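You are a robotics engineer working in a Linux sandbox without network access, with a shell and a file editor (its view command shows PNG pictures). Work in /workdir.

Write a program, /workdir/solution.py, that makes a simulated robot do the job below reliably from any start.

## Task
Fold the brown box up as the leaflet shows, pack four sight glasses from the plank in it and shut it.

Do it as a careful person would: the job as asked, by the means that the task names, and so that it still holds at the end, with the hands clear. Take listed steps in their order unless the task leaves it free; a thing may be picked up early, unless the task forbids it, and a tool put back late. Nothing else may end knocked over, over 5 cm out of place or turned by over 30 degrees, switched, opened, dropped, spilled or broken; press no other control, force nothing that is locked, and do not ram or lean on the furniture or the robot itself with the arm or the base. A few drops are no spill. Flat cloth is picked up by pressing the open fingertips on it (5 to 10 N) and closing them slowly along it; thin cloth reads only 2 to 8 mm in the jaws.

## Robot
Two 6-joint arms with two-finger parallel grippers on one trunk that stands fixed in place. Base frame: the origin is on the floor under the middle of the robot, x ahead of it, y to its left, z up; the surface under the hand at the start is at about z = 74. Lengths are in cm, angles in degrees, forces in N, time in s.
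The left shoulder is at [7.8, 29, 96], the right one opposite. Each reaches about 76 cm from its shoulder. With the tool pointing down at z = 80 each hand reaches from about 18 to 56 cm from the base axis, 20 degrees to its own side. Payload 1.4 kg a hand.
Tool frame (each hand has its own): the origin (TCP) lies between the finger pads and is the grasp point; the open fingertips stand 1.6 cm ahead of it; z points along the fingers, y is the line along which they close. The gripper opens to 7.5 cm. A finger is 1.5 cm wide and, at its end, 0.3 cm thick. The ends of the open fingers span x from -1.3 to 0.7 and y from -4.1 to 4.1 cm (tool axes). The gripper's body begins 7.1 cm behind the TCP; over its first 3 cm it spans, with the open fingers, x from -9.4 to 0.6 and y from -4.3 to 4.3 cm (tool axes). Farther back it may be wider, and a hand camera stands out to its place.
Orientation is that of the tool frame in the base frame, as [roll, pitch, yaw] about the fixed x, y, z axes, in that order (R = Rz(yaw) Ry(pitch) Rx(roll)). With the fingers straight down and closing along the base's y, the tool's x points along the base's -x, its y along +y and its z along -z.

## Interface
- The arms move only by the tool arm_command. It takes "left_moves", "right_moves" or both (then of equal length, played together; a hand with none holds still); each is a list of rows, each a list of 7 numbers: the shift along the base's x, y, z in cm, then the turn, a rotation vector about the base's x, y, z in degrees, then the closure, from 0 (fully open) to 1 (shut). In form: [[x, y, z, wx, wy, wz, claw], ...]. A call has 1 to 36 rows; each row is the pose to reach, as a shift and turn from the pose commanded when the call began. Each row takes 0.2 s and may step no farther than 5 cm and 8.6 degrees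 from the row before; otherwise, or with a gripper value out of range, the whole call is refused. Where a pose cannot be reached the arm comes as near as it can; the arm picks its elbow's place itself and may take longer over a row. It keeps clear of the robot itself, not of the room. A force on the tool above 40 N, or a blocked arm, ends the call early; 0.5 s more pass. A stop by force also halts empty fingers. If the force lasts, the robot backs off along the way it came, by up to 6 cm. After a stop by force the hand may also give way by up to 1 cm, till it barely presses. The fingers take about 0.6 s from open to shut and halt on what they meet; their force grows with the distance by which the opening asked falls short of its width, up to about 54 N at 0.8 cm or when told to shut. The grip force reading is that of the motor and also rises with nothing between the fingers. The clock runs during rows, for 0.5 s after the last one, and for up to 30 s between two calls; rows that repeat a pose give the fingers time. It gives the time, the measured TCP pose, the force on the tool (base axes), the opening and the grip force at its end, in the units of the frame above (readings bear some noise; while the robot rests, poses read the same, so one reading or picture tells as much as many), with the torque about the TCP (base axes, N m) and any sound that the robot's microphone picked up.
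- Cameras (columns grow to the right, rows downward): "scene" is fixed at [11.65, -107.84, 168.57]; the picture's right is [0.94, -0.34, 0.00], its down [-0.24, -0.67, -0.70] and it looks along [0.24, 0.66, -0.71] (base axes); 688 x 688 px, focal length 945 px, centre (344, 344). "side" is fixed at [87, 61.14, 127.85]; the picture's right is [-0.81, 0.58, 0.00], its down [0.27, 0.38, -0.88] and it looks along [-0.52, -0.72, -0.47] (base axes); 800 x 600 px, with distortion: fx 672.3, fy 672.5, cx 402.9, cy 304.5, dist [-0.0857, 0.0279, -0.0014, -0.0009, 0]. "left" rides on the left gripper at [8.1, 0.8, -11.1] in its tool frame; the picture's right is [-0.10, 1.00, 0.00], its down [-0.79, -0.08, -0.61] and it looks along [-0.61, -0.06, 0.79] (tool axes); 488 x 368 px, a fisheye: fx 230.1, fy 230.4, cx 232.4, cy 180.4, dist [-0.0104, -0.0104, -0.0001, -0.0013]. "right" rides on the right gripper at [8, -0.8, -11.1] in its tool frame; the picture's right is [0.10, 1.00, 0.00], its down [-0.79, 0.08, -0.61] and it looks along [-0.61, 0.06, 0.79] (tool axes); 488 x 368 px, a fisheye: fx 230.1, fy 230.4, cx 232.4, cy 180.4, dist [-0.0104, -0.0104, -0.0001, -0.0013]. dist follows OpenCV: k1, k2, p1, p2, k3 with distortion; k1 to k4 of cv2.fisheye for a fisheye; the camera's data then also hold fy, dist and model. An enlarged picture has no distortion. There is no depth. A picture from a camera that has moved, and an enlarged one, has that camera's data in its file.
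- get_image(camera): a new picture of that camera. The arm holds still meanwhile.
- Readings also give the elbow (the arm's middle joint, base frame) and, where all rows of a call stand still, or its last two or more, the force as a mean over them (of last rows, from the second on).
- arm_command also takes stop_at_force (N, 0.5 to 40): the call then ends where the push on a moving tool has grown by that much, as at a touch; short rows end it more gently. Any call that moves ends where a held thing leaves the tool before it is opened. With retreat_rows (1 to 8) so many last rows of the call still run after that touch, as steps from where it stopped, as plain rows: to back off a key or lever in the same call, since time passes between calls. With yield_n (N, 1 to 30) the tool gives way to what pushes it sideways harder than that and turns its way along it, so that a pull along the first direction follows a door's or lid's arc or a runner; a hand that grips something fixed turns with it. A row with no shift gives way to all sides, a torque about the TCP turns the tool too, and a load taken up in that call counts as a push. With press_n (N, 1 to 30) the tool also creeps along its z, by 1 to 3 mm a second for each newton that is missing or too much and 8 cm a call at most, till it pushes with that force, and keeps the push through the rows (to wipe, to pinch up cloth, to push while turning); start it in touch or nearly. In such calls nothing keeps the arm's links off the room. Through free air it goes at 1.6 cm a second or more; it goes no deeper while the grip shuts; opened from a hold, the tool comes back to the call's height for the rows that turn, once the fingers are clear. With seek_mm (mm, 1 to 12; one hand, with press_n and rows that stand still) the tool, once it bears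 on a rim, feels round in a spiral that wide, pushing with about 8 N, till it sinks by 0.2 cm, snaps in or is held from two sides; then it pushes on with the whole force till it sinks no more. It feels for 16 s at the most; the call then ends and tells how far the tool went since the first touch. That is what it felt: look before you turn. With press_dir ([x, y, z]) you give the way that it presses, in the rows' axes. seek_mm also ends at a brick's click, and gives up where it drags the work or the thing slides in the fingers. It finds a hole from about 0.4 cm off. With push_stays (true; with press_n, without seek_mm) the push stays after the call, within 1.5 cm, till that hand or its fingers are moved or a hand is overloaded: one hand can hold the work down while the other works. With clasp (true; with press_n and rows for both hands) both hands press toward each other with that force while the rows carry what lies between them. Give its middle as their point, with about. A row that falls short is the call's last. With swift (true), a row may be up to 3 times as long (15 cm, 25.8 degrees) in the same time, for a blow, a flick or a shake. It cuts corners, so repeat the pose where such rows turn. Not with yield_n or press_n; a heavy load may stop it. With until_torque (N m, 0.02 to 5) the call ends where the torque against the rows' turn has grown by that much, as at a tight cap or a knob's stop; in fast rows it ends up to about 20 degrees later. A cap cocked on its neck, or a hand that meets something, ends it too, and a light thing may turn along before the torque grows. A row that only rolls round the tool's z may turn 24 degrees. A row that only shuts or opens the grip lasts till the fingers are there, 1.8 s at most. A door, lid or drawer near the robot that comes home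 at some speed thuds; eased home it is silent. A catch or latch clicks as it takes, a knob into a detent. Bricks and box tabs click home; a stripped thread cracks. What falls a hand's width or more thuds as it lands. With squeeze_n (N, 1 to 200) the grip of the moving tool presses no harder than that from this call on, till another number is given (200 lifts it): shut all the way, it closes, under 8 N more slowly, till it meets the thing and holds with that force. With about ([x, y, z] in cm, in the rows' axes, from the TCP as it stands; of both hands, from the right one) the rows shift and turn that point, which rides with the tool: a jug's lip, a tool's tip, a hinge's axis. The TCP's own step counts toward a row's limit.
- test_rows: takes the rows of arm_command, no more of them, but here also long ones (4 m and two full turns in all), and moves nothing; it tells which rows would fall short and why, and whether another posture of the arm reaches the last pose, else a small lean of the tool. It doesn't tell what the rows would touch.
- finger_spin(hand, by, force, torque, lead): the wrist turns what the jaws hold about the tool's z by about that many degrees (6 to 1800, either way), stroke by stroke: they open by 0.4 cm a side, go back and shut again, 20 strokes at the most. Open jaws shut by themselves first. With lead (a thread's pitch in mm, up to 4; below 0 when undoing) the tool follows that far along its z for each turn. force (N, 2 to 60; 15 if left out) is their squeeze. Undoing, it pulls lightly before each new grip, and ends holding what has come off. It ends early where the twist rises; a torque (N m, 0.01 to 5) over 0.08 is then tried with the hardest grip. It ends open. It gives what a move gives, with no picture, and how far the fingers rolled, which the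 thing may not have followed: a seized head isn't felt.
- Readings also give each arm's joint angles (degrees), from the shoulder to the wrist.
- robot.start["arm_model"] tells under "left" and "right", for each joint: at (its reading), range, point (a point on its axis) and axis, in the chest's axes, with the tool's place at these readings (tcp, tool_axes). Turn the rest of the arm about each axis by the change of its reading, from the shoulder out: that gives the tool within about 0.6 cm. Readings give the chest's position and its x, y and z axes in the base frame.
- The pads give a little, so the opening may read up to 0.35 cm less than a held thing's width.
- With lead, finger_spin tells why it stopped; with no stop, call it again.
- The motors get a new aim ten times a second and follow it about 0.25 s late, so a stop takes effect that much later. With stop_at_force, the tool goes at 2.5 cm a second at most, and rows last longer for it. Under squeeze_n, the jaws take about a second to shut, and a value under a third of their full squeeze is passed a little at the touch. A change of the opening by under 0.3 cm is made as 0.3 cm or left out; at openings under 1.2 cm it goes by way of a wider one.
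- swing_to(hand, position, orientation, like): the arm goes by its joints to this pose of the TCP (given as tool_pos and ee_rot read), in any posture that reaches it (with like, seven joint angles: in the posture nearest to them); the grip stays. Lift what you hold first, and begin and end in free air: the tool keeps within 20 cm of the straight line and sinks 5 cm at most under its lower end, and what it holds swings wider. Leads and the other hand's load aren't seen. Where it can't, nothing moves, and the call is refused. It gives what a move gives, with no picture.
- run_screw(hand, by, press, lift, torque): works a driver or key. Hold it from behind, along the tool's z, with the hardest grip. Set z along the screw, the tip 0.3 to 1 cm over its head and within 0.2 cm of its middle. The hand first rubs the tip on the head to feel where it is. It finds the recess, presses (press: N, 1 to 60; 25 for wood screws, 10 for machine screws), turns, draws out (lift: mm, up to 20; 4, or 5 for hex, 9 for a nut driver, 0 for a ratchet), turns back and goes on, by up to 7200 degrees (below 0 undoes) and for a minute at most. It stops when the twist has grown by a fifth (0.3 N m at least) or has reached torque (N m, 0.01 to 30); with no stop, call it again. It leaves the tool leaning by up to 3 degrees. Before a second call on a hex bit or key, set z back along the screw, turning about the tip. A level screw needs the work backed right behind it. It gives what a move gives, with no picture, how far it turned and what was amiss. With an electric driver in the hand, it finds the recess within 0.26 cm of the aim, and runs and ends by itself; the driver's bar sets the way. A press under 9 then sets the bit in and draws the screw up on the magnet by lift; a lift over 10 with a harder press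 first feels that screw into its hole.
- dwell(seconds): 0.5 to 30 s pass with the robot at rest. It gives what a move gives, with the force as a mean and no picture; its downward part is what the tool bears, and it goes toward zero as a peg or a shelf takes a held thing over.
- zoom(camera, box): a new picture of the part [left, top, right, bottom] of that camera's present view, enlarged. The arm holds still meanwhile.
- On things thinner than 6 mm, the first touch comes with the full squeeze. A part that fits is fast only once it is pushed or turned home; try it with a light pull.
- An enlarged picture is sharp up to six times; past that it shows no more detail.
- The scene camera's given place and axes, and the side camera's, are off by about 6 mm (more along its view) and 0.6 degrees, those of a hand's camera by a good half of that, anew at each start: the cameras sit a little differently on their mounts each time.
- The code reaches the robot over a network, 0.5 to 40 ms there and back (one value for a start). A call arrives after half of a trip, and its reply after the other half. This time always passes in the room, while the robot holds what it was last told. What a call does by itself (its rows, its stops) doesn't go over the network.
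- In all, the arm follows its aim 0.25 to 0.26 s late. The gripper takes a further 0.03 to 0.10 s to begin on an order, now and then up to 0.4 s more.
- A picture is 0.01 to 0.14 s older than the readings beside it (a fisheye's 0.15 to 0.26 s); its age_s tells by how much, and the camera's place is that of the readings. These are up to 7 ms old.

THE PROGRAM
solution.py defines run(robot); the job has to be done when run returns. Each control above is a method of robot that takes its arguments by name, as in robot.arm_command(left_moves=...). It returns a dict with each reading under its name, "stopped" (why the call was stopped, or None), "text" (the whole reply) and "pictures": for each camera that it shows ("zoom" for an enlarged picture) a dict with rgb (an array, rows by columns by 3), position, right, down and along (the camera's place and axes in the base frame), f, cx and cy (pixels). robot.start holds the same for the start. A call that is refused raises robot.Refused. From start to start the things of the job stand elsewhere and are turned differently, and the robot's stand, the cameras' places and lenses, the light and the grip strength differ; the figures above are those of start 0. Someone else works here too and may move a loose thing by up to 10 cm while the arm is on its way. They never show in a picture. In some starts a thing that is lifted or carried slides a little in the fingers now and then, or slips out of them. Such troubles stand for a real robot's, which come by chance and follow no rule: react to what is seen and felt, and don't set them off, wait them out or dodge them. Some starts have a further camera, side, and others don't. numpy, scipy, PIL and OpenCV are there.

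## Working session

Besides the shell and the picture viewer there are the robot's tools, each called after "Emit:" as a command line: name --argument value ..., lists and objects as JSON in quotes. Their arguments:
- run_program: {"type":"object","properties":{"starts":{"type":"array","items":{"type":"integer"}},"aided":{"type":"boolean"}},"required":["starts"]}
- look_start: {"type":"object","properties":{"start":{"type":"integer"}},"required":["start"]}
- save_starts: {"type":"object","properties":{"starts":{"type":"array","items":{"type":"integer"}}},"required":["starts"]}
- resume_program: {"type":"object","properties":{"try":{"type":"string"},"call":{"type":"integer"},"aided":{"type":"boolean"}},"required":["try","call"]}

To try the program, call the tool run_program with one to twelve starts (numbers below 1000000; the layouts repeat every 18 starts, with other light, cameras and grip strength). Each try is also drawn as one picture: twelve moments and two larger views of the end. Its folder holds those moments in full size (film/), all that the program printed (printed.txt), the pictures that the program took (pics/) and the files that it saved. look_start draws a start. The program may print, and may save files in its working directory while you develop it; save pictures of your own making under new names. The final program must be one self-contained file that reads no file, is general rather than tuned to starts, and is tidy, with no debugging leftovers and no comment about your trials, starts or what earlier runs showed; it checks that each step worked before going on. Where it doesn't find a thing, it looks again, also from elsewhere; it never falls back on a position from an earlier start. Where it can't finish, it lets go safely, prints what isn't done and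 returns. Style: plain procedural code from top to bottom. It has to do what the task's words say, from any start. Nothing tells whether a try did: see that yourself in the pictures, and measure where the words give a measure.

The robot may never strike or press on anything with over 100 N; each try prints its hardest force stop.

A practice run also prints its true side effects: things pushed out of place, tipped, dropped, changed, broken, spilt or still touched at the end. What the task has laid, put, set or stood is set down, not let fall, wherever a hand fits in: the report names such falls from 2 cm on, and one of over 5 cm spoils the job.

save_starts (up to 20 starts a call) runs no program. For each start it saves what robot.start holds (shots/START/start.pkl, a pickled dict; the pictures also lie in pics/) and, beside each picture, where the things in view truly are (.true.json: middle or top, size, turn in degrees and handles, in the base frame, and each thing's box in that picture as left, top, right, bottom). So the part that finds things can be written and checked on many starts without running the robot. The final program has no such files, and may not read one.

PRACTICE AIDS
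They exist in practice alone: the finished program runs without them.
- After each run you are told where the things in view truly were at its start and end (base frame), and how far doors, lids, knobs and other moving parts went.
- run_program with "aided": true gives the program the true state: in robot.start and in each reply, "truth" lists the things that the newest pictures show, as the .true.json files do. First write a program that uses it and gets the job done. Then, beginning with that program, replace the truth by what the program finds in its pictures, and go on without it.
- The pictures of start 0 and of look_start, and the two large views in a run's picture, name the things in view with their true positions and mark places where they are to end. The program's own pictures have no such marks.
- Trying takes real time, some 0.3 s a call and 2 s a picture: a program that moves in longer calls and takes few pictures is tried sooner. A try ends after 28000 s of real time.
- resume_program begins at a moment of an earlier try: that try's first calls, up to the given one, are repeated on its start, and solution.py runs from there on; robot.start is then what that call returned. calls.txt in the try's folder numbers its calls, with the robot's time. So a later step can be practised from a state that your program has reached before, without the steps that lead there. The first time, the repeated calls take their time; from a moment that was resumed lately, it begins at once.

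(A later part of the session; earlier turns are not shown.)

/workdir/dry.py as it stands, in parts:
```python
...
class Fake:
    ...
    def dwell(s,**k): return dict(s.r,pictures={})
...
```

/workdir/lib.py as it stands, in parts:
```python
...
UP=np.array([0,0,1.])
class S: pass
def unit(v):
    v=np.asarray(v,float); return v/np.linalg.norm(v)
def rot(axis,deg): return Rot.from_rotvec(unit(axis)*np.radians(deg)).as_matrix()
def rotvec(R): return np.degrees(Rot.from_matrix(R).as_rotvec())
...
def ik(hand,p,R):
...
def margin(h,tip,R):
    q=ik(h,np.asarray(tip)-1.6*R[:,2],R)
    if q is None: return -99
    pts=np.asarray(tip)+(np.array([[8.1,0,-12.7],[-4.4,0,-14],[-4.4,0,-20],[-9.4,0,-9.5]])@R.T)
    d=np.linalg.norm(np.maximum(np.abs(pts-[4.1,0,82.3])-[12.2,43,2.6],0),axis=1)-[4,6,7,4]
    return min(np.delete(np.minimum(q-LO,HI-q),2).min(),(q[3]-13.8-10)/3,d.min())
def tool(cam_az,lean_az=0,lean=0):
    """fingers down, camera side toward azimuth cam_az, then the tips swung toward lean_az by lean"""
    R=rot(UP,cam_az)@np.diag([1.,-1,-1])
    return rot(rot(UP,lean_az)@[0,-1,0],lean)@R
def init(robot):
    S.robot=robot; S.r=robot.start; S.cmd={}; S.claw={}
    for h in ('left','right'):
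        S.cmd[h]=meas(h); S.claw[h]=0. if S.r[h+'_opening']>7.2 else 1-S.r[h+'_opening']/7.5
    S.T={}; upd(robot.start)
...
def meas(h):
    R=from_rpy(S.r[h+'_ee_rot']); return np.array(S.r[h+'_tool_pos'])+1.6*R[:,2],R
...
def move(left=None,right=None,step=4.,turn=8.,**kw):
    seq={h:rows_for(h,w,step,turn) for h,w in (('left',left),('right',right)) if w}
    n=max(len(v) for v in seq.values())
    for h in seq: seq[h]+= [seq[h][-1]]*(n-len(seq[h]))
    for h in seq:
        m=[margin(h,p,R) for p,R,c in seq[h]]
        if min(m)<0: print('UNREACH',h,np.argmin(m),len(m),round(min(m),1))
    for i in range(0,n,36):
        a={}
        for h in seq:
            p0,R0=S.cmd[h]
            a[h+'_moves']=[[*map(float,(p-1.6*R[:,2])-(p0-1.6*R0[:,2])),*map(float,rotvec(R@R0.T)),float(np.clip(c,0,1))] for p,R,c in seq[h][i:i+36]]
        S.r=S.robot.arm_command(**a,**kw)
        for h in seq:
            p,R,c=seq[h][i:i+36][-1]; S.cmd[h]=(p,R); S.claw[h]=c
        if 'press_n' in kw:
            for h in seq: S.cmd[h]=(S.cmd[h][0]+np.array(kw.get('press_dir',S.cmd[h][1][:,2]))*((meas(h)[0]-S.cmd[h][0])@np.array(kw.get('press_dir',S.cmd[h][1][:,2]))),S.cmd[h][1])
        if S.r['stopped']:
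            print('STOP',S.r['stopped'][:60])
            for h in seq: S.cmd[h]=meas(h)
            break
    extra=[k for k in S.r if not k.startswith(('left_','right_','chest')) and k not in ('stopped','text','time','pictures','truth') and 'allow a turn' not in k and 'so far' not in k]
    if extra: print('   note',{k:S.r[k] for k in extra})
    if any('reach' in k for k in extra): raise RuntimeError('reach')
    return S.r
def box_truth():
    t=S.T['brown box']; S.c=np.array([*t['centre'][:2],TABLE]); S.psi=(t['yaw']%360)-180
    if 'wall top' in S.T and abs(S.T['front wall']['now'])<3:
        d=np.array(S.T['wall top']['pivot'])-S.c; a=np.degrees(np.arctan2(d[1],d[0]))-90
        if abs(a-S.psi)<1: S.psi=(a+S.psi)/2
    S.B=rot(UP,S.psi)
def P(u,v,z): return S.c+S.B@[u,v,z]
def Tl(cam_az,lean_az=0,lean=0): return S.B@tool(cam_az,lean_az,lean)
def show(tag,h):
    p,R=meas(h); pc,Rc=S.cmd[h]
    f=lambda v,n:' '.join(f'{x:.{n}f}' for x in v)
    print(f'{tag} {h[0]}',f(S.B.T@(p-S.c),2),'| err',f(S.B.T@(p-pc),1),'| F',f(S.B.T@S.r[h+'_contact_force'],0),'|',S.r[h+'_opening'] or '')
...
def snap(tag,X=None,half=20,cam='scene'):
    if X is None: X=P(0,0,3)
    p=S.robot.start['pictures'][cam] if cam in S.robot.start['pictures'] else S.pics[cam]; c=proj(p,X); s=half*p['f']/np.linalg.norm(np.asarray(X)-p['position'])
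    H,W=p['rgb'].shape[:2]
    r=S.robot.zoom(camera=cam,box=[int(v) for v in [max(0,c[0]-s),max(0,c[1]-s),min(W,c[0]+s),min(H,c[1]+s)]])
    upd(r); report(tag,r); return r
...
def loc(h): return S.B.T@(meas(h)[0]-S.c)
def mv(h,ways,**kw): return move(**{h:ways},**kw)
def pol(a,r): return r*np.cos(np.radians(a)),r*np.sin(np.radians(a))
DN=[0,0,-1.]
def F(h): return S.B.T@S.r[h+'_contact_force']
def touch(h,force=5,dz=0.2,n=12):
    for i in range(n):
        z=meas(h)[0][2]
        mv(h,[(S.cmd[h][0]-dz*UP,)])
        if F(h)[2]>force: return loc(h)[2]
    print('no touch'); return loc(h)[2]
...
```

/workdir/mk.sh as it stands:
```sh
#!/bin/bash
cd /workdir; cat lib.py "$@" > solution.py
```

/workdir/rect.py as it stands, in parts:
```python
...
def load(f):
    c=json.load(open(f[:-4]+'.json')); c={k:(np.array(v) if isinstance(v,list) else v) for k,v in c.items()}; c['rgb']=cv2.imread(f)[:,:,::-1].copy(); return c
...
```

```bash
cd /workdir; python3 - <<'EOF'
s=open('lib.py').read()
s=s.replace("        if 'press_n' in kw:\n","        S.log.append(({h:S.cmd[h] for h in S.cmd},{k:v for k,v in S.r.items() if k not in ('text','pictures')},kw)); pickle.dump(S.log,open('log.pkl','wb'))\n        if 'press_n' in kw:\n")
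s=s.replace("    S.T={};","    S.log=[]; S.T={};")
open('lib.py','w').write(s)
EOF
cat > e1.py <<'EOF'
def run(robot):
    init(robot); box_truth()
    RL=Tl(100)
    RR=Tl(250)
    move(right=[(P(3,-2,16),RR,1),(P(3,2,3),),(P(3,2,1),)],left=[(P(-8,22,14),RL,1),(P(-13.2,3,8),),(P(-13.2,3,1.5),)])
    touch('right',18); show('hold','right')
    h='left'
    for lean,over in ((0,1.2),(0,2.2),(15,2),(-10,2)):
        RL=Tl(90,0,lean)
        mv(h,[(P(-13.2,3,1.5),RL),(P(-13.2,3,0.5),)],step=1)
        z0=touch(h); show('down',h)
        mv(h,[(P(-12.8+over,3,z0),)],step=0.2,press_n=3,press_dir=DN); show('in',h)
        u0=-loc(h)[0]
        mv(h,[(P(-u0+over,3,z0+.6),)],step=0.15); show('up',h)
        snap((lean,over),P(-12,3,1),6)
        mv(h,[(P(-u0+over+.3,3,z0+1.4),)],step=0.15); show('up',h)
        snap((lean,over),P(-12,3,1),6)
        if S.T['right side']['now']>8: break
        box_truth()
    else: return
    for a in (35,50,70,90):
        du,dz=pol(a,u0-8.15-.6)
        mv(h,[(P(-8.15-du+over/3,3,z0+dz*.9),)],step=0.3); show('arc',h)
        snap(a,P(-8,-3,1),10)
    mv(h,[(P(-13,3,4),),(P(-13,3,7),)],step=1)
    snap('rel')
    move(right=[(P(6,2,3),),(P(6,2,1),)]); touch('right',15)
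    mv(h,[(P(-13,3,3),),(P(-6,3,3),)],step=1)
    snap('over')
    mv(h,[(P(-13,3,3),),(P(-13,3,9),)],step=1)
    snap('rel')
    robot.dwell(seconds=20)
    snap('rel20')
EOF
./mk.sh e1.py; python3 dry.py 8
```

```text
8 [('UNREACH left 6 7 -0.3', 'UNREACH left 0'), ('UNREACH left 0 1 -0.4', 'UNREACH left 0'), ('UNREACH left 0 1 -0.5', 'UNREACH left 0'), ('UNREACH left 0 1 -0.6', 'UNREACH left 0'), ('UNREACH left 0 1 -0.7', 'UNREACH left 0'), ('UNREACH left 0 1 -0.8', 'UNREACH left 0')]
```

Emit:
run_program --starts '[8]' --aided true

```text
start 8: the program crashed; ended at 4 s after 1 calls; force stops 0; side effects: none; picture: runs/013_start8/film.png
truly, at the start (base frame, cm): brown box middle [37.8, -13.1, 74.1], turned 167.0 degrees; sight glass middle [49.0, 15.3, 75.8], turned 76.0 degrees; brown box inside top [37.8, -13.3, 74.3], turned 167.0 degrees; sight glass middle [41.0, 15.8, 75.8], turned 36.0 degrees; sight glass middle [33.0, 16.3, 75.8], turned -4.0 degrees; sight glass middle [57.0, 14.8, 75.8], turned 116.0 degrees; brown box right side middle [27.8, -10.7, 74.1], turned to 0.0 degrees (shut 90.0, open 0.0); brown box right front ear middle [30.4, 0.0, 74.1], turned to -0.0 degrees (shut 90.0, open 0.0); plank middle [45.0, 15.5, 74.4], turned -94.0 degrees; brown box front wall middle [40.3, -2.6, 74.1], turned to -0.0 degrees (shut 90.0, open 0.0); brown box wall top middle [40.9, -0.2, 74.1], turned to -0.0 degrees (shut 90.0, open 0.0); brown box right back ear middle [25.3, -21.2, 74.1], turned to 0.0 degrees (shut 90.0, open 0.0); brown box inner wall middle [41.5, 2.2, 74.1], turned to 0.0 degrees (shut 90.0, open 0.0); brown box back wall middle [35.3, -23.7, 74.1], turned to -0.0 degrees (shut 90.0, open 0.0);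 brown box left side middle [47.9, -15.5, 74.1], turned to 0.0 degrees (shut 90.0, open 0.0); brown box left front ear middle [50.4, -4.8, 74.1], turned to -0.0 degrees (shut 90.0, open 0.0)
truly, at the end (base frame, cm): brown box middle [37.8, -13.1, 74.1], turned 167.0 degrees; sight glass middle [49.0, 15.3, 75.8], turned 76.0 degrees; brown box inside top [37.8, -13.3, 74.3], turned 167.0 degrees; sight glass middle [41.0, 15.8, 75.8], turned 36.0 degrees; sight glass middle [33.0, 16.3, 75.8], turned -4.0 degrees; sight glass middle [57.0, 14.8, 75.8], turned 116.0 degrees; brown box left side middle [47.9, -15.5, 74.1], turned to 0.0 degrees (shut 90.0, open 0.0); brown box front wall middle [40.3, -2.6, 74.1], turned to -0.0 degrees (shut 90.0, open 0.0); brown box left front ear middle [50.4, -4.8, 74.1], turned to -0.0 degrees (shut 90.0, open 0.0); brown box wall top middle [40.9, -0.2, 74.1], turned to -0.0 degrees (shut 90.0, open 0.0); brown box back wall middle [35.3, -23.7, 74.1], turned to -0.0 degrees (shut 90.0, open 0.0); brown box left back ear middle [45.3, -26.0, 74.1], turned to 0.0 degrees (shut 90.0, open 0.0); brown box right front ear middle [30.4, 0.0, 74.1], turned to -0.0 degrees (shut 90.0, open 0.0); brown box right side middle [27.8, -10.7, 74.1], turned to 0.0 degrees (shut 90.0, open 0.0); brown box inner wall middle [41.5, 2.2, 74.1], turned to 0.0 degrees (shut 90.0, open 0.0); brown box right back ear middle [25.3, -21.2, 74.1], turned to 0.0 degrees (shut 90.0, open 0.0)
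truly, parts that move: brown box right side turns from 90 (shut) to 0 (open) degrees: 0 at the start, 0 to 0 on the way, 0 at the end; brown box right front ear turns from 90 (shut) to 0 (open) degrees: -0 at the start, -0 to -0 on the way, -0 at the end; brown box front wall turns from 90 (shut) to 0 (open) degrees: -0 at the start, -0 to -0 on the way, -0 at the end; brown box wall top turns from 90 (shut) to 0 (open) degrees: -0 at the start, -0 to -0 on the way, -0 at the end; brown box right back ear turns from 90 (shut) to 0 (open) degrees: 0 at the start, 0 to 0 on the way, 0 at the end; brown box inner wall turns from 90 (shut) to 0 (open) degrees: 0 at the start, 0 to 0 on the way, 0 at the end; brown box back wall turns from 90 (shut) to 0 (open) degrees: -0 at the start, -0 to -0 on the way, -0 at the end; brown box left side turns from 90 (shut) to 0 (open) degrees: 0 at the start, 0 to 0 on the way, 0 at the end
   note {'left hand out of reach, approached as far as the arm can': 'row 15 (row 15: the arm would meet the other arm; short by 3.4 cm and 0.0 degrees)'}
Traceback (most recent call last):
  File "solution.py", line 127, in run
    move(right=[(P(3,-2,16),RR,1),(P(3,2,3),),(P(3,2,1),)],left=[(P(-8,22,14),RL,1),(P(-13.2,3,8),),(P(-13.2,3,1.5),)])
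    ~~~~^^^^^^^^^^^^^^^^^^^^^^^^^^^^^^^^^^^^^^^^^^^^^^^^^^^^^^^^^^^^^^^^^^^^^^^^^^^^^^^^^^^^^^^^^^^^^^^^^^^^^^^^^^^^^^^
  File "solution.py", line 81, in move
    if any('reach' in k for k in extra): raise RuntimeError('reach')
                                         ^^^^^^^^^^^^^^^^^^^^^^^^^^^
RuntimeError: reach
```

```bash
cd /workdir; cat >> lib.py <<'EOF'
def hold(h,want,n=5):
    for i in range(n):
        z=S.cmd[h][1][:,2]; d=np.array(S.r[h+'_contact_force'])-S.B@want
        ax=z*(d@z); mv(h,[(S.cmd[h][0]+ax/40+(d-ax)/7,)],step=.5)
EOF
cat > e1.py <<'EOF'
def run(robot):
    init(robot); box_truth()
    RL=Tl(120,-55,35)
    RR=Tl(270,0,0)
    move(left=[(P(3,22,16),RL,1),(P(5,3,3),)],right=[(P(-13.5,-1,8),RR,1),(P(-13.5,-1,1.5),)])
    move(left=[(P(5,3,0.3),)],step=0.5); hold('left',[0,0,18]); show('hold','left')
    h='right'; v=1
    for lean,over in ((0,1.2),(0,2.2),(15,2),(-10,2)):
        RL=Tl(270,0,lean)
        mv(h,[(P(-13.2,v,1.5),RL),(P(-13.2,v,0.3),)],step=1)
        z0=touch(h); show('down',h)
        mv(h,[(P(-12.8+over,v,z0),)],step=0.2,press_n=3,press_dir=DN); show('in',h)
        u0=-loc(h)[0]
        mv(h,[(P(-u0+over,v,z0+.6),)],step=0.15); show('up',h)
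        snap((lean,over),P(-12,v,1),6)
        mv(h,[(P(-u0+over+.3,v,z0+1.4),)],step=0.15); show('up',h)
        snap((lean,over),P(-12,v,1),6)
        if S.T['right side']['now']>8: break
        box_truth()
    else: return
    for a in (35,50,70,90):
        du,dz=pol(a,u0-8.15-.6)
        mv(h,[(P(-8.15-du+over/3,v,z0+dz*.9),)],step=0.3); show('arc',h)
        snap(a,P(-8,-3,1),10)
    mv(h,[(P(-13,v,4),),(P(-13,v,7),)],step=1)
    snap('rel')
    mv(h,[(P(-13,-5,3),),(P(-6,-5,3),)],step=1)
    snap('over')
    mv(h,[(P(-13,-5,3),),(P(-13,-5,9),)],step=1)
    snap('rel')
    robot.dwell(seconds=20)
    snap('rel20')
EOF
./mk.sh e1.py; python3 dry.py 15
```

```text
15 []
```

Emit:
run_program --starts '[15]' --aided true

```text
start 15: the program crashed; ended at 6 s after 3 calls; force stops 0; side effects: sg box is still touched; picture: runs/014_start15/film.png
truly, at the start (base frame, cm): brown box middle [43.7, -16.9, 74.1], turned -174.0 degrees; sight glass middle [48.5, 8.7, 75.8], turned 80.0 degrees; brown box inside top [43.7, -17.1, 74.3], turned -174.0 degrees; sight glass middle [32.5, 8.7, 75.8], turned 0.0 degrees; sight glass middle [56.5, 8.7, 75.8], turned 120.0 degrees; sight glass middle [40.5, 8.7, 75.8], turned 40.0 degrees; plank middle [44.5, 8.7, 74.4], turned -90.0 degrees; brown box right side middle [33.4, -18.0, 74.1], turned to 0.0 degrees (shut 90.0, open 0.0); brown box right front ear middle [32.3, -7.0, 74.1], turned to -0.0 degrees (shut 90.0, open 0.0); brown box inner wall middle [42.1, -1.3, 74.1], turned to 0.0 degrees (shut 90.0, open 0.0); brown box wall top middle [42.3, -3.7, 74.1], turned to -0.0 degrees (shut 90.0, open 0.0); brown box front wall middle [42.6, -6.2, 74.1], turned to -0.0 degrees (shut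 90.0, open 0.0); brown box right back ear middle [34.5, -28.7, 74.1], turned to 0.0 degrees (shut 90.0, open 0.0); brown box back wall middle [44.8, -27.7, 74.1], turned to -0.0 degrees (shut 90.0, open 0.0); brown box left front ear middle [52.8, -4.9, 74.1], turned to -0.0 degrees (shut 90.0, open 0.0); duster middle [64.8, 21.9, 76.0], its own corners [[53.0, 22.4, 74.1], [65.1, 27.8, 74.1], [76.0, 13.9, 76.5], [72.8, 23.3, 75.8]], 21% lying open
truly, at the end (base frame, cm): brown box middle [43.7, -16.9, 74.1], turned -174.0 degrees; sight glass middle [48.5, 8.7, 75.8], turned 80.0 degrees; brown box inside top [43.7, -17.1, 74.3], turned -174.0 degrees; sight glass middle [32.5, 8.7, 75.8], turned 0.0 degrees; sight glass middle [56.5, 8.7, 75.8], turned 120.0 degrees; sight glass middle [40.5, 8.7, 75.8], turned 40.0 degrees; brown box right side middle [33.4, -18.0, 74.1], turned to 0.0 degrees (shut 90.0, open 0.0); brown box left side middle [53.9, -15.9, 74.1], turned to 0.0 degrees (shut 90.0, open 0.0); brown box front wall middle [42.6, -6.2, 74.1], turned to 0.0 degrees (shut 90.0, open 0.0); brown box left front ear middle [52.8, -4.9, 74.1], turned to 0.0 degrees (shut 90.0, open 0.0); brown box wall top middle [42.3, -3.7, 74.2], turned to 0.0 degrees (shut 90.0, open 0.0); brown box right back ear middle [34.5, -28.7, 74.1], turned to 0.0 degrees (shut 90.0, open 0.0); brown box inner wall middle [42.1, -1.3, 74.2], turned to -0.0 degrees (shut 90.0, open 0.0); brown box right front ear middle [32.3, -7.0, 74.1], turned to 0.0 degrees (shut 90.0, open 0.0); brown box back wall middle [44.8, -27.7, 74.1], turned to 0.0 degrees (shut 90.0, open 0.0); brown box left back ear middle [55.0, -26.6, 74.1], turned to 0.0 degrees (shut 90.0, open 0.0)
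truly, parts that move: brown box right side turns from 90 (shut) to 0 (open) degrees: 0 at the start, 0 to 0 on the way, 0 at the end; brown box right front ear turns from 90 (shut) to 0 (open) degrees: -0 at the start, -0 to -0 on the way, 0 at the end; brown box inner wall turns from 90 (shut) to 0 (open) degrees: 0 at the start, 0 to 0 on the way, -0 at the end; brown box wall top turns from 90 (shut) to 0 (open) degrees: -0 at the start, -0 to -0 on the way, 0 at the end; brown box front wall turns from 90 (shut) to 0 (open) degrees: -0 at the start, -0 to -0 on the way, 0 at the end; brown box right back ear turns from 90 (shut) to 0 (open) degrees: 0 at the start, 0 to 0 on the way, 0 at the end; brown box back wall turns from 90 (shut) to 0 (open) degrees: -0 at the start, -0 to -0 on the way, 0 at the end; brown box left front ear turns from 90 (shut) to 0 (open) degrees: -0 at the start, -0 to -0 on the way, 0 at the end
   note {'left hand out of reach, approached as far as the arm can': 'row 2 (row 2: the arm would meet the other arm; short by 0.7 cm and 0.0 degrees)'}
Traceback (most recent call last):
  File "solution.py", line 132, in run
    move(left=[(P(5,3,0.3),)],step=0.5); hold('left',[0,0,18]); show('hold','left')
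                                         ~~~~^^^^^^^^^^^^^^^^^
  File "solution.py", line 126, in hold
    ax=z*(d@z); mv(h,[(S.cmd[h][0]+ax/40+(d-ax)/7,)],step=.5)
                ~~^^^^^^^^^^^^^^^^^^^^^^^^^^^^^^^^^^^^^^^^^^^
  File "solution.py", line 112, in mv
    def mv(h,ways,**kw): return move(**{h:ways},**kw)
                                ~~~~^^^^^^^^^^^^^^^^^
  File "solution.py", line 81, in move
    if any('reach' in k for k in extra): raise RuntimeError('reach')
                                         ^^^^^^^^^^^^^^^^^^^^^^^^^^^
RuntimeError: reach
```

```bash
cd /workdir; cat > e2.py <<'EOF'
def run(robot):
    init(robot); S.c=np.array([0,0,74.]); S.B=np.eye(3)
    move(left=[(np.array([30,30,92.]),tool(180),1)],right=[(np.array([30,-30,92.]),tool(180),1)])
    rng=np.random.default_rng(int(robot.start['right_tool_pos'][0]*100)); out=[]
    def pose(h,c,s):
        while True:
            p=c+rng.uniform(-1,1,3)*s; p[2]=abs(p[2]-74)+74
            base=np.degrees(np.arctan2(p[1]-(30 if h=='left' else -30),p[0]-6))
            R=tool(base+180+rng.uniform(-115,115),rng.uniform(0,360),rng.uniform(0,55))
            if margin(h,p,R)>2: return p,R
    while len(out)<260:
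        a,b=('left','right') if rng.random()<.5 else ('right','left')
        pa,Ra=pose(a,np.array([36,-12,74]),np.array([12,12,8])); pb,Rb=pose(b,pa,np.array([9,9,5]))
        d=unit([rng.uniform(-1,.5),1 if b=='left' else -1,rng.uniform(0,.3)])
        ws={a:[(pa,Ra)]*30,b:[(pb+d*k,Rb) for k in np.linspace(24,-5,30)]}
        if min(margin(b,p,R) for p,R in ws[b])<0: continue
        rows={}
        for h in ws:
            p0,R0=S.cmd[h]; p1,R1=ws[h][0]
            pre=[(p0+(p1-p0)*t,Rot.from_rotvec(Rot.from_matrix(R1@R0.T).as_rotvec()*t).as_matrix()@R0) for t in (.25,.5,.75)]
            if min(margin(h,p,R) for p,R in pre)<0: break
            rows[h+'_moves']=[[*map(float,(p-1.6*R[:,2])-(p0-1.6*R0[:,2])),*map(float,rotvec(R@R0.T)),1.] for p,R in pre+ws[h]]
        else:
            try: t=robot.test_rows(**rows)['text']
            except robot.Refused as e: t='REF '+str(e)
            out.append((a,b,ws,t))
    pickle.dump(out,open('coll.pkl','wb'))
    for o in out[:3]: print(o[0],o[3][:400])
EOF
./mk.sh e2.py
```

```text
(no output)
```

Emit:
run_program --starts '[15]'

```text
start 15: the program ran to its end; ended at 10 s after 261 calls; force stops 0; side effects: none; picture: runs/015_start15/film.png
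truly, at the start (base frame, cm): brown box middle [43.7, -16.9, 74.1], turned -174.0 degrees; sight glass middle [48.5, 8.7, 75.8], turned 80.0 degrees; brown box inside top [43.7, -17.1, 74.3], turned -174.0 degrees; sight glass middle [32.5, 8.7, 75.8], turned 0.0 degrees; sight glass middle [56.5, 8.7, 75.8], turned 120.0 degrees; sight glass middle [40.5, 8.7, 75.8], turned 40.0 degrees; plank middle [44.5, 8.7, 74.4], turned -90.0 degrees; brown box right side middle [33.4, -18.0, 74.1], turned to 0.0 degrees (shut 90.0, open 0.0); brown box right front ear middle [32.3, -7.0, 74.1], turned to -0.0 degrees (shut 90.0, open 0.0); brown box inner wall middle [42.1, -1.3, 74.1], turned to 0.0 degrees (shut 90.0, open 0.0); brown box wall top middle [42.3, -3.7, 74.1], turned to -0.0 degrees (shut 90.0, open 0.0); brown box front wall middle [42.6, -6.2, 74.1], turned to -0.0 degrees (shut 90.0, open 0.0); brown box right back ear middle [34.5, -28.7, 74.1], turned to 0.0 degrees (shut 90.0, open 0.0); brown box back wall middle [44.8, -27.7, 74.1], turned to -0.0 degrees (shut 90.0, open 0.0); brown box left front ear middle [52.8, -4.9, 74.1], turned to -0.0 degrees (shut 90.0, open 0.0); duster middle [64.8, 21.9, 76.0], its own corners [[53.0, 22.4, 74.1], [65.1, 27.8, 74.1], [76.0, 13.9, 76.5], [72.8, 23.3, 75.8]], 21% lying open
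truly, at the end (base frame, cm): brown box middle [43.7, -16.9, 74.1], turned -174.0 degrees; sight glass middle [48.5, 8.7, 75.8], turned 80.0 degrees; brown box inside top [43.7, -17.1, 74.3], turned -174.0 degrees; sight glass middle [32.5, 8.7, 75.8], turned 0.0 degrees; sight glass middle [56.5, 8.7, 75.8], turned 120.0 degrees; sight glass middle [40.5, 8.7, 75.8], turned 40.0 degrees; brown box right back ear middle [34.5, -28.7, 74.1], turned to 0.0 degrees (shut 90.0, open 0.0); brown box right lid wing middle [36.5, -39.2, 74.1], turned to 0.0 degrees (shut 90.0, open 0.0); brown box right side middle [33.4, -18.0, 74.1], turned to 0.0 degrees (shut 90.0, open 0.0); brown box back wall middle [44.8, -27.7, 74.1], turned to -0.0 degrees (shut 90.0, open 0.0); brown box lid middle [45.8, -38.0, 74.1], turned to 0.0 degrees (shut 90.0, open 0.0); brown box right front ear middle [32.3, -7.0, 74.1], turned to -0.0 degrees (shut 90.0, open 0.0); brown box lid flap middle [46.8, -47.8, 74.1], turned to 0.0 degrees (shut 90.0, open 0.0); brown box left back ear middle [55.0, -26.6, 74.1], turned to 0.0 degrees (shut 90.0, open 0.0); plank middle [44.5, 8.7, 74.4], turned -90.0 degrees; brown box left lid wing middle [55.1, -37.3, 74.1], turned to 0.0 degrees (shut 90.0, open 0.0)
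truly, parts that move: brown box right side turns from 90 (shut) to 0 (open) degrees: 0 at the start, 0 to 0 on the way, 0 at the end; brown box right front ear turns from 90 (shut) to 0 (open) degrees: -0 at the start, -0 to -0 on the way, -0 at the end; brown box inner wall turns from 90 (shut) to 0 (open) degrees: 0 at the start, 0 to 0 on the way, 0 at the end; brown box wall top turns from 90 (shut) to 0 (open) degrees: -0 at the start, -0 to -0 on the way, -0 at the end; brown box front wall turns from 90 (shut) to 0 (open) degrees: -0 at the start, -0 to -0 on the way, -0 at the end; brown box right back ear turns from 90 (shut) to 0 (open) degrees: 0 at the start, 0 to 0 on the way, 0 at the end; brown box back wall turns from 90 (shut) to 0 (open) degrees: -0 at the start, -0 to -0 on the way, -0 at the end; brown box left front ear turns from 90 (shut) to 0 (open) degrees: -0 at the start, -0 to -0 on the way, -0 at the end
right left hand would fall short: row 10, 11, 12, 13, 14, 15, 16, 17, 18, 19, 20, 21, 22, 23, 24, 25, 26, 27, 28, 29, 30, 31, 32, 33 (row 10: the arm would meet the other arm; short by 1.3 cm and 0.0 degrees; another posture of the arm reaches the last pose)
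right left hand would fall short: row 20, 21, 22, 23, 24, 25, 26, 27, 28, 29, 30, 31, 32, 33 (row 20: the arm would meet the other arm; short by 0.6 cm and 0.0 degrees; another posture of the arm reaches the last pose)
left right hand would fall short: row 13, 14, 15, 16, 17, 18, 19, 20, 21, 22, 23, 24, 25, 26, 27, 28, 29, 30, 31, 32, 33 (row 13: the arm would meet the other arm; short by 0.4 cm and 0.0 degrees; another posture of the arm reaches the last pose)
```

```bash
cd /workdir; cat > fitcoll.py <<'EOF'
import re,pickle,numpy as np
from lib import *
from scipy.optimize import least_squares
D=pickle.load(open('runs/015_start15/coll.pkl','rb'))
def frames(h,tip,R):
    p=tip-1.6*R[:,2]; q=ik(h,p,R); s=1 if h=='left' else -1
    Z=rot(UP,-s*q[0]); sh=np.array([6,30*s,96.])+Z@[2,0,0]
    A=Z@rot([0,1,0],q[1]); el=sh+A@[0,0,26.4]; Bm=Z@rot([0,1,0],q[1]+q[3]-90); j4=el+Bm@[24.5,0,6]
    C=Z@rot([0,1,0],q[1]+q[3]+q[4]-180)
    return [(p,R),(j4,C),(j4,Bm),(el,A)]
# frame, a, b, r
CAPS=[(0,[-.3,0,1.2],[-1.5,0,-5],.8),(0,[-1,0,-6],[-8,0,-6.8],1.8),(0,[-.5,3.3,-8.5],[-8.5,3.3,-8.5],1.8),(0,[-.5,-3.3,-8.5],[-8.5,-3.3,-8.5],1.8),
(0,[-4.4,0,-10],[-4.4,0,-16.6],3.3),(0,[-2,0,-11.1],[8.1,0,-11.1],1.6),(1,[0,0,0],[0,0,-7],3.3),(1,[4,0,-7.4],[6,0,-7.4],3.3),(2,[-24.5,0,0],[0,0,0],3.5),(3,[0,0,0],[0,0,-26],4)]
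X=[]
for a,b,ws,t in D:
    m=re.search(r'row (\d+): the arm would meet the other arm; short by ([\d.]+) cm',t)
    if not m or int(m[1])<6: continue
    k=int(m[1])-4; p,R=ws[b][k]; d=unit(ws[b][0][0]-p)
    X.append((frames(a,*ws[a][0]),frames(b,p+d*float(m[2]),R)))
print(len(X),len(D))
O=np.array([[[f[0] for f in x] for x in y] for y in X]); M=np.array([[[f[1] for f in x] for x in y] for y in X])
fr=np.array([c[0] for c in CAPS]); x0=np.array([c[1]+c[2]+[c[3]] for c in CAPS],float)
def dist(x):
    x=x.reshape(-1,7); ts=np.linspace(0,1,9)
    pts=x[:,None,:3]+(x[:,None,3:6]-x[:,None,:3])*ts[None,:,None]
    W=O[:,:,fr,None,:]+np.einsum('nhcij,ctj->nhcti',M[:,:,fr],pts)
    A=W[:,0].reshape(len(W),-1,1,3); a=W[:,1,None,:,0]; e=W[:,1,None,:,-1]-a
    t=np.clip(((A-a)*e).sum(-1)/(e*e).sum(-1),0,1)
    d=np.linalg.norm(A-a-t[...,None]*e,axis=-1)-np.repeat(x[:,6],9)[None,:,None]-x[None,None,:,6]
    d=d.reshape(len(W),-1); i=d.argmin(1); return d.min(1),i//len(x)//9,i%len(x)
d,i,j=dist(x0.ravel()); print(np.percentile(d,[0,5,25,50,75,95,100]))
w=np.tile([.15]*6+[.05],len(CAPS))
r=least_squares(lambda x:np.r_[dist(x)[0],w*(x-x0.ravel())],x0.ravel(),loss='soft_l1',f_scale=.3,max_nfev=25)
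d,i,j=dist(r.x); print(np.percentile(d,[0,5,25,50,75,95,100])); print(np.c_[r.x.reshape(-1,7).round(1),np.bincount(np.r_[i,j],minlength=len(CAPS))])
EOF
python3 fitcoll.py
```

```text
168 260
[-4.48 -3.27 -1.83 -0.51  0.69  1.93  5.18]
[-1.88 -0.75 -0.2  -0.    0.21  0.7   1.38]
[[ -0.2   0.    1.1  -1.2  -0.1  -5.   -0.    1. ]
 [ -0.5  -0.8  -6.1  -9.9   1.4  -5.7   0.5  23. ]
 [  1.6   3.7  -8.9  -9.5   4.   -7.1   0.4  34. ]
 [  0.9  -4.1  -8.6  -9.9  -4.6  -6.9   0.3  23. ]
 [ -4.3  -0.8 -11.2  -4.5   0.2 -16.6   0.3   2. ]
 [ -1.8  -0.2 -11.3   9.2  -0.1 -12.5   0.7  36. ]
 [ -0.6   1.   -0.1   0.7  -0.2  -7.9   3.3  31. ]
 [  2.6  -0.5  -4.7   7.2  -0.1  -7.1   3.3 159. ]
 [-24.4  -1.7   0.9   0.8   0.7   0.    4.1  24. ]
 [ -0.5   2.7   1.   -1.1  -1.2 -25.7   5.1   3. ]]
```

```bash
cd /workdir; python3 - <<'EOF'
s=open('lib.py').read()
s=s.replace("def tool(cam_az",'''CAPS=[(0,[-.2,0,1.2],[-1.2,0,-5],.5),(0,[-.5,0,-6],[-9.5,0,-6],1.2),(0,[1,3.9,-8.7],[-9.5,4.2,-7.3],.6),(0,[1,-3.9,-8.7],[-9.5,-4.2,-7.3],.6),
(0,[-4.4,0,-10],[-4.4,0,-16.6],2.9),(0,[-2,0,-11.2],[9,0,-12],1.),(1,[0,0,0],[.5,0,-7.9],3.3),(1,[2.6,0,-5],[7.2,0,-7.1],3.3),(2,[-24.5,0,.5],[.5,0,0],4.1),(3,[0,0,0],[0,0,-26],4.5)]
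CP=np.array([np.linspace(c[1],c[2],9) for c in CAPS]); CF=[c[0] for c in CAPS]; CR=np.repeat([c[3] for c in CAPS],9)
def balls(h,tip,R):
    p=tip-1.6*R[:,2]; q=ik(h,p,R); s=1 if h=='left' else -1
    if q is None: return None
    Z=rot(UP,-s*q[0]); sh=np.array([6,30*s,96.])+Z@[2,0,0]
    A=Z@rot([0,1,0],q[1]); el=sh+A@[0,0,26.4]; Bm=Z@rot([0,1,0],q[1]+q[3]-90); j4=el+Bm@[24.5,0,6]
    fr=[(p,R),(j4,Z@rot([0,1,0],q[1]+q[3]+q[4]-180)),(j4,Bm),(el,A)]
    return np.vstack([fr[f][0]+c@fr[f][1].T for f,c in zip(CF,CP)])
def gap(l,r):
    a,b=balls('left',*l[:2]),balls('right',*r[:2])
    if a is None or b is None: return 99
    return (np.linalg.norm(a[:,None]-b[None],axis=2)-CR[:,None]-CR[None]).min()
def tool(cam_az''',1)
s=s.replace("    for i in range(0,n,36):\n","""    m=[gap(*[seq[h][i] if h in seq else S.cmd[h] for h in ('left','right')]) for i in range(n)]
    if min(m)<0.7: print('UNREACH gap',np.argmin(m),n,round(min(m),1))
    for i in range(0,n,36):
""")
s=s.replace("-[4,6,7,4]","-[2.5,4,5,2.5]")
open('lib.py','w').write(s)
EOF
sed -i 's/RL=Tl(120,-55,35)/RL=Tl(120,-70,45)/; s/P(5,3,/P(6,3,/g' e1.py; ./mk.sh e1.py; python3 dry.py 15
```

```text
15 []
```

Emit:
run_program --starts '[15]' --aided true

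```text
start 15: the program ran to its end; ended at 55 s after 48 calls; force stops 0; side effects: sg box is still touched; sg box inner is still touched; picture: runs/016_start15/film.png
truly, at the start (base frame, cm): brown box middle [43.7, -16.9, 74.1], turned -174.0 degrees; sight glass middle [48.5, 8.7, 75.8], turned 80.0 degrees; brown box inside top [43.7, -17.1, 74.3], turned -174.0 degrees; sight glass middle [32.5, 8.7, 75.8], turned 0.0 degrees; sight glass middle [56.5, 8.7, 75.8], turned 120.0 degrees; sight glass middle [40.5, 8.7, 75.8], turned 40.0 degrees; plank middle [44.5, 8.7, 74.4], turned -90.0 degrees; brown box right side middle [33.4, -18.0, 74.1], turned to 0.0 degrees (shut 90.0, open 0.0); brown box right front ear middle [32.3, -7.0, 74.1], turned to -0.0 degrees (shut 90.0, open 0.0); brown box inner wall middle [42.1, -1.3, 74.1], turned to 0.0 degrees (shut 90.0, open 0.0); brown box wall top middle [42.3, -3.7, 74.1], turned to -0.0 degrees (shut 90.0, open 0.0); brown box front wall middle [42.6, -6.2, 74.1], turned to -0.0 degrees (shut 90.0, open 0.0); brown box right back ear middle [34.5, -28.7, 74.1], turned to 0.0 degrees (shut 90.0, open 0.0); brown box back wall middle [44.8, -27.7, 74.1], turned to -0.0 degrees (shut 90.0, open 0.0); brown box left front ear middle [52.8, -4.9, 74.1], turned to -0.0 degrees (shut 90.0, open 0.0); duster middle [64.8, 21.9, 76.0], its own corners [[53.0, 22.4, 74.1], [65.1, 27.8, 74.1], [76.0, 13.9, 76.5], [72.8, 23.3, 75.8]], 21% lying open
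truly, at the end (base frame, cm): brown box middle [44.3, -17.3, 74.1], turned -173.0 degrees; sight glass middle [48.5, 8.7, 75.8], turned 80.0 degrees; brown box inside top [44.3, -17.4, 74.3], turned -173.0 degrees; sight glass middle [32.5, 8.7, 75.8], turned 0.0 degrees; sight glass middle [56.5, 8.7, 75.8], turned 120.0 degrees; sight glass middle [40.5, 8.7, 75.8], turned 40.0 degrees; brown box right side middle [34.1, -18.5, 74.2], turned to 0.6 degrees (shut 90.0, open 0.0); brown box left side middle [54.6, -16.0, 74.2], turned to 0.4 degrees (shut 90.0, open 0.0); brown box left front ear middle [53.2, -5.1, 74.2], turned to 0.0 degrees (shut 90.0, open 0.0); brown box front wall middle [43.0, -6.5, 74.2], turned to 0.1 degrees (shut 90.0, open 0.0); brown box right front ear middle [32.8, -7.6, 74.2], turned to -0.0 degrees (shut 90.0, open 0.0); brown box right back ear middle [35.4, -29.2, 74.2], turned to 0.0 degrees (shut 90.0, open 0.0); brown box wall top middle [42.7, -4.1, 74.2], turned to -0.1 degrees (shut 90.0, open 0.0); brown box inner wall middle [42.4, -1.6, 74.2], turned to -0.1 degrees (shut 90.0, open 0.0); brown box left back ear middle [55.8, -26.7, 74.2], turned to 0.0 degrees (shut 90.0, open 0.0); brown box back wall middle [45.6, -28.0, 74.1], turned to 0.0 degrees (shut 90.0, open 0.0)
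truly, parts that move: brown box right side turns from 90 (shut) to 0 (open) degrees: 0 at the start, 0 to 4.3 on the way, 0.6 at the end; brown box right front ear turns from 90 (shut) to 0 (open) degrees: -0 at the start, -0 to -0 on the way, -0 at the end; brown box inner wall turns from 90 (shut) to 0 (open) degrees: 0 at the start, -0.1 to 0 on the way, -0.1 at the end; brown box wall top turns from 90 (shut) to 0 (open) degrees: -0 at the start, -0.1 to -0 on the way, -0.1 at the end; brown box front wall turns from 90 (shut) to 0 (open) degrees: -0 at the start, -0 to 0.1 on the way, 0.1 at the end; brown box right back ear turns from 90 (shut) to 0 (open) degrees: 0 at the start, 0 to 0 on the way, 0 at the end; brown box back wall turns from 90 (shut) to 0 (open) degrees: -0 at the start, -0 to 0.1 on the way, 0 at the end; brown box left front ear turns from 90 (shut) to 0 (open) degrees: -0 at the start, -0 to -0 on the way, 0 at the end
hold l 7.37 2.28 0.61 | err 2.4 -3.2 4.2 | F 0 -1 14 | 
down r -13.37 1.03 -0.26 | err -0.2 0.0 0.2 | F -0 -0 6 | 
in r -12.57 0.94 -0.24 | err -1.0 -0.1 0.0 | F -3 0 4 | 
up r -12.26 0.95 0.06 | err -0.9 -0.0 -0.3 | F -2 1 -2 | 
== (0, 1.2) box 43.9 -17.2 6; near side 2
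up r -11.19 1.22 0.90 | err -0.1 0.2 -0.2 | F 0 1 -2 | 
== (0, 1.2) box 43.9 -17.2 6; near side 1
down r -13.34 0.91 -0.28 | err -0.1 -0.1 0.2 | F -2 1 11 | 
in r -12.47 0.90 -0.23 | err -1.9 -0.1 0.0 | F -6 3 5 | 
up r -12.30 0.82 0.07 | err -2.0 -0.2 -0.2 | F -6 -1 -2 | 
== (0, 2.2) box 44.0 -17.2 6; near side 4
up r -10.51 0.99 0.87 | err -0.5 -0.0 -0.2 | F 1 1 -2 | 
== (0, 2.2) box 44.1 -17.2 6
down r -13.31 0.89 -0.32 | err -0.1 -0.1 0.2 | F -3 1 12 | 
in r -12.34 0.76 -0.33 | err -1.5 -0.2 0.0 | F -9 2 13 | 
up r -12.21 0.73 -0.10 | err -1.9 -0.3 -0.4 | F -5 1 -2 | 
== (15, 2) box 44.2 -17.3 7; near side 1
up r -10.31 1.03 1.07 | err -0.3 0.0 -0.0 | F 1 0 -2 | 
== (15, 2) box 44.2 -17.3 7; near side 1
down r -13.19 0.75 -0.20 | err 0.0 -0.2 0.5 | F -2 0 9 | 
UNREACH gap 12 13 0.6
in r -12.50 0.74 -0.13 | err -1.7 -0.3 0.0 | F -6 -1 1 | 
UNREACH gap 4 5 0.5
up r -12.43 0.72 0.16 | err -1.9 -0.3 -0.2 | F -6 0 -2 | 
== (-10, 2) box 44.3 -17.3 7; near side 4
UNREACH gap 5 6 0.3
up r -10.62 0.90 0.64 | err -0.4 -0.1 -0.6 | F -0 1 -1 | 
== (-10, 2) box 44.3 -17.3 7; near side 1
```

```bash
cd /workdir; cat >> lib.py <<'EOF'
def fing(R,claw,side,p):
    """tip centre that puts the inner corner of finger `side` (+-1 along tool y) at p"""
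    return p-R[:,1]*side*3.75*(1-claw)
def floc(h,side): 
    p,R=meas(h); return S.B.T@(p+R[:,1]*side*S.r[h+'_opening']/2-S.c)
EOF
cat > e1.py <<'EOF'
def run(robot):
    init(robot); box_truth()
    RL=Tl(120,-70,45)
    RR=Tl(270,0,0)
    move(left=[(P(3,22,16),RL,1),(P(6,4,3),)],right=[(P(-13.5,-1,8),RR,1),(P(-13.5,-1,1.5),)])
    move(left=[(P(6,4,0.3),)],step=0.5); hold('left',[0,0,18]); show('hold','left')
    h='right'; v=0
    for lean,over,claw,step in ((15,2,0.5,.5),(30,2,0.5,.5),(15,2,1,.5),(30,2,1,.5),(5,2,0.3,.5)):
        R=Tl(270,0,lean); side=1 if R[:,1]@S.B[:,0]<0 else -1
        Q=lambda u,z: fing(R,claw,side,P(u,v,z))
        mv(h,[(Q(-13.2,2.5),R,claw),(Q(-13.2,0.4),)],step=1)
        touch(h); z0=floc(h,side)[2]; print(floc(h,side))
        mv(h,[(Q(-12.6+over,z0),)],step=0.2,press_n=3,press_dir=DN); show('in',h); print(floc(h,side))
        u0=-floc(h,side)[0]
        mv(h,[(Q(-u0+over,z0+1),),(Q(-u0+over+.5,z0+2.2),)],step=step); show('up',h)
        snap((lean,over,claw),P(-12,v,1),6)
        if S.T['right side']['now']>15: break
        box_truth()
    else: return
    for a in (50,70,90):
        du,dz=pol(a,u0-8.15-.6)
        mv(h,[(Q(-8.15-du+over/3,z0+dz*.9),)],step=0.3); show('arc',h)
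        snap(a,P(-8,-3,1),10)
    mv(h,[(Q(-11.5,3),None,0),(Q(-11.5,7),)],step=1)
    snap('rel')
    mv(h,[(P(-14,-5,7),None,1),(P(-14,-5,3),),(P(-6,-5,3),)],step=1)
    snap('over')
    mv(h,[(P(-13,-5,3),),(P(-13,-5,9),)],step=1)
    snap('rel')
    robot.dwell(seconds=20)
    snap('rel20')
EOF
./mk.sh e1.py; python3 dry.py 15
```

```text
15 []
```

Emit:
run_program --starts '[15]' --aided true

```text
start 15: the program ran to its end; ended at 61 s after 48 calls; force stops 1, the hardest at 44 N; side effects: sg box is still touched; sg box inner is still touched; picture: runs/017_start15/film.png
truly, at the start (base frame, cm): brown box middle [43.7, -16.9, 74.1], turned -174.0 degrees; sight glass middle [48.5, 8.7, 75.8], turned 80.0 degrees; brown box inside top [43.7, -17.1, 74.3], turned -174.0 degrees; sight glass middle [32.5, 8.7, 75.8], turned 0.0 degrees; sight glass middle [56.5, 8.7, 75.8], turned 120.0 degrees; sight glass middle [40.5, 8.7, 75.8], turned 40.0 degrees; plank middle [44.5, 8.7, 74.4], turned -90.0 degrees; brown box right side middle [33.4, -18.0, 74.1], turned to 0.0 degrees (shut 90.0, open 0.0); brown box right front ear middle [32.3, -7.0, 74.1], turned to -0.0 degrees (shut 90.0, open 0.0); brown box inner wall middle [42.1, -1.3, 74.1], turned to 0.0 degrees (shut 90.0, open 0.0); brown box wall top middle [42.3, -3.7, 74.1], turned to -0.0 degrees (shut 90.0, open 0.0); brown box front wall middle [42.6, -6.2, 74.1], turned to -0.0 degrees (shut 90.0, open 0.0); brown box right back ear middle [34.5, -28.7, 74.1], turned to 0.0 degrees (shut 90.0, open 0.0); brown box back wall middle [44.8, -27.7, 74.1], turned to -0.0 degrees (shut 90.0, open 0.0); brown box left front ear middle [52.8, -4.9, 74.1], turned to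 -0.0 degrees (shut 90.0, open 0.0); duster middle [64.8, 21.9, 76.0], its own corners [[53.0, 22.4, 74.1], [65.1, 27.8, 74.1], [76.0, 13.9, 76.5], [72.8, 23.3, 75.8]], 21% lying open
truly, at the end (base frame, cm): brown box middle [45.4, -17.2, 74.1], turned -170.0 degrees; sight glass middle [48.5, 8.7, 75.8], turned 80.0 degrees; brown box inside top [45.5, -17.4, 74.3], turned -170.0 degrees; sight glass middle [32.5, 8.7, 75.8], turned 0.0 degrees; sight glass middle [56.5, 8.7, 75.8], turned 120.0 degrees; sight glass middle [40.5, 8.7, 75.8], turned 40.0 degrees; brown box right side middle [35.3, -18.9, 74.2], turned to 0.1 degrees (shut 90.0, open 0.0); brown box left side middle [55.6, -15.5, 74.2], turned to 0.6 degrees (shut 90.0, open 0.0); brown box left front ear middle [53.8, -4.7, 74.2], turned to 0.0 degrees (shut 90.0, open 0.0); brown box front wall middle [43.7, -6.6, 74.2], turned to 0.0 degrees (shut 90.0, open 0.0); brown box wall top middle [43.2, -4.1, 74.2], turned to 0.0 degrees (shut 90.0, open 0.0); brown box right front ear middle [33.5, -8.1, 74.2], turned to 0.0 degrees (shut 90.0, open 0.0); brown box right back ear middle [37.1, -29.5, 74.2], turned to 0.0 degrees (shut 90.0, open 0.0); brown box inner wall middle [42.8, -1.7, 74.2], turned to -0.1 degrees (shut 90.0, open 0.0); brown box back wall middle [47.2, -27.9, 74.1], turned to 0.0 degrees (shut 90.0, open 0.0); brown box left back ear middle [57.4, -26.1, 74.2], turned to 0.0 degrees (shut 90.0, open 0.0)
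truly, parts that move: brown box right side turns from 90 (shut) to 0 (open) degrees: 0 at the start, 0 to 1.3 on the way, 0.1 at the end; brown box right front ear turns from 90 (shut) to 0 (open) degrees: -0 at the start, -0 to -0 on the way, 0 at the end; brown box inner wall turns from 90 (shut) to 0 (open) degrees: 0 at the start, -0.3 to 0 on the way, -0.1 at the end; brown box wall top turns from 90 (shut) to 0 (open) degrees: -0 at the start, -0.3 to -0 on the way, 0 at the end; brown box front wall turns from 90 (shut) to 0 (open) degrees: -0 at the start, -0 to 0.3 on the way, 0 at the end; brown box right back ear turns from 90 (shut) to 0 (open) degrees: 0 at the start, 0 to 0 on the way, 0 at the end; brown box back wall turns from 90 (shut) to 0 (open) degrees: -0 at the start, -0 to 0.2 on the way, 0 at the end; brown box left front ear turns from 90 (shut) to 0 (open) degrees: -0 at the start, -0 to -0 on the way, 0 at the end
hold l 7.39 3.20 0.59 | err 2.5 -3.2 4.1 | F -0 0 14 | 
[-13.41  -0.06  -0.24]
in r -10.20 -0.28 0.16 | err -1.4 -0.3 0.0 | F -8 1 10 | 3.82
[-12.06  -0.25  -0.23]
up r -7.74 0.26 2.32 | err 0.0 0.3 -0.1 | F 0 0 -2 | 3.78
== (15, 2, 0.5) box 44.0 -17.3 6; near side 1; far side 1
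[-13.27  -0.14  -0.25]
in r -9.16 -0.37 1.27 | err -0.2 -0.4 0.0 | F -0 -1 1 | 3.78
[-10.81  -0.36   0.34]
up r -6.49 -0.21 2.86 | err 0.2 -0.2 -0.0 | F -0 0 -2 | 3.78
== (30, 2, 0.5) box 44.0 -17.3 6; near side 1; far side 1
[-13.16  -0.38  -0.35]
in r -12.34 -0.38 -0.28 | err -1.7 -0.4 0.0 | F -9 2 10 | 
[-12.34  -0.38  -0.28]
up r -9.77 0.05 2.03 | err 0.1 0.0 0.2 | F -0 0 -3 | 
== (15, 2, 1) box 44.1 -17.3 7; near side 1; far side 1
[-13.41  -0.24  -0.37]
STOP stopped in row 11 (right hand): the force on the tool passed
   note {'stopped in row 11 (right hand)': 'the force on the tool passed its limit at 44 N (the readings are from after the stop); the commanded pose is now the measured one'}
in r -12.05 -0.59 -0.21 | err 0.0 0.0 0.0 | F 0 0 2 | 
[-12.05  -0.59  -0.21]
up r -9.74 -0.03 1.55 | err -0.2 -0.0 -0.3 | F 0 0 -2 | 
== (30, 2, 1) box 44.8 -17.3 8; far side 1
[-13.63  -0.14  -0.21]
in r -9.64 -0.20 -0.13 | err -1.7 -0.2 0.0 | F -3 -1 2 | 5.23
[-12.25  -0.16  -0.2 ]
up r -7.37 0.29 1.96 | err -0.2 0.3 -0.3 | F -1 -1 -2 | 5.21
== (5, 2, 0.3) box 45.4 -17.2 10; far side 1
```

```bash
cd /workdir; cat > e1.py <<'EOF'
def run(robot):
    init(robot); box_truth()
    RL=Tl(120,-70,45)
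    RR=Tl(270,0,0)
    move(left=[(P(3,22,16),RL,1),(P(5,4,3),)],right=[(P(-13.5,-1,8),RR,1),(P(-13.5,-1,1.5),)])
    move(left=[(P(5,4,0.3),)],step=0.5); hold('left',[0,0,18]); show('hold','left')
    h='right'; v=0
    for lean,over,claw in ((0,1.8,1),(8,1.8,0.5)):
        R=Tl(270,0,lean); side=1 if R[:,1]@S.B[:,0]<0 else -1
        Q=lambda u,z: fing(R,claw,side,P(u,v,z))
        mv(h,[(Q(-13.2,2.5),R,claw),(Q(-13.2,0.4),)],step=1)
        touch(h); z0=floc(h,side)[2]
        mv(h,[(Q(-12.6+over,z0),)],step=0.2,press_n=3,press_dir=DN); print('in',floc(h,side),F(h))
        u0=-floc(h,side)[0]
        snap('',P(-11,v,1),3,'side')
        for dz in np.arange(.3,1.6,.18):
            mv(h,[(Q(-u0+over,z0+dz),)]); print(floc(h,side),F(h).round(),end='')
            snap('',P(-11,v,1),3,'side')
        box_truth()
EOF
./mk.sh e1.py; python3 dry.py 15
```

```text
15 []
```

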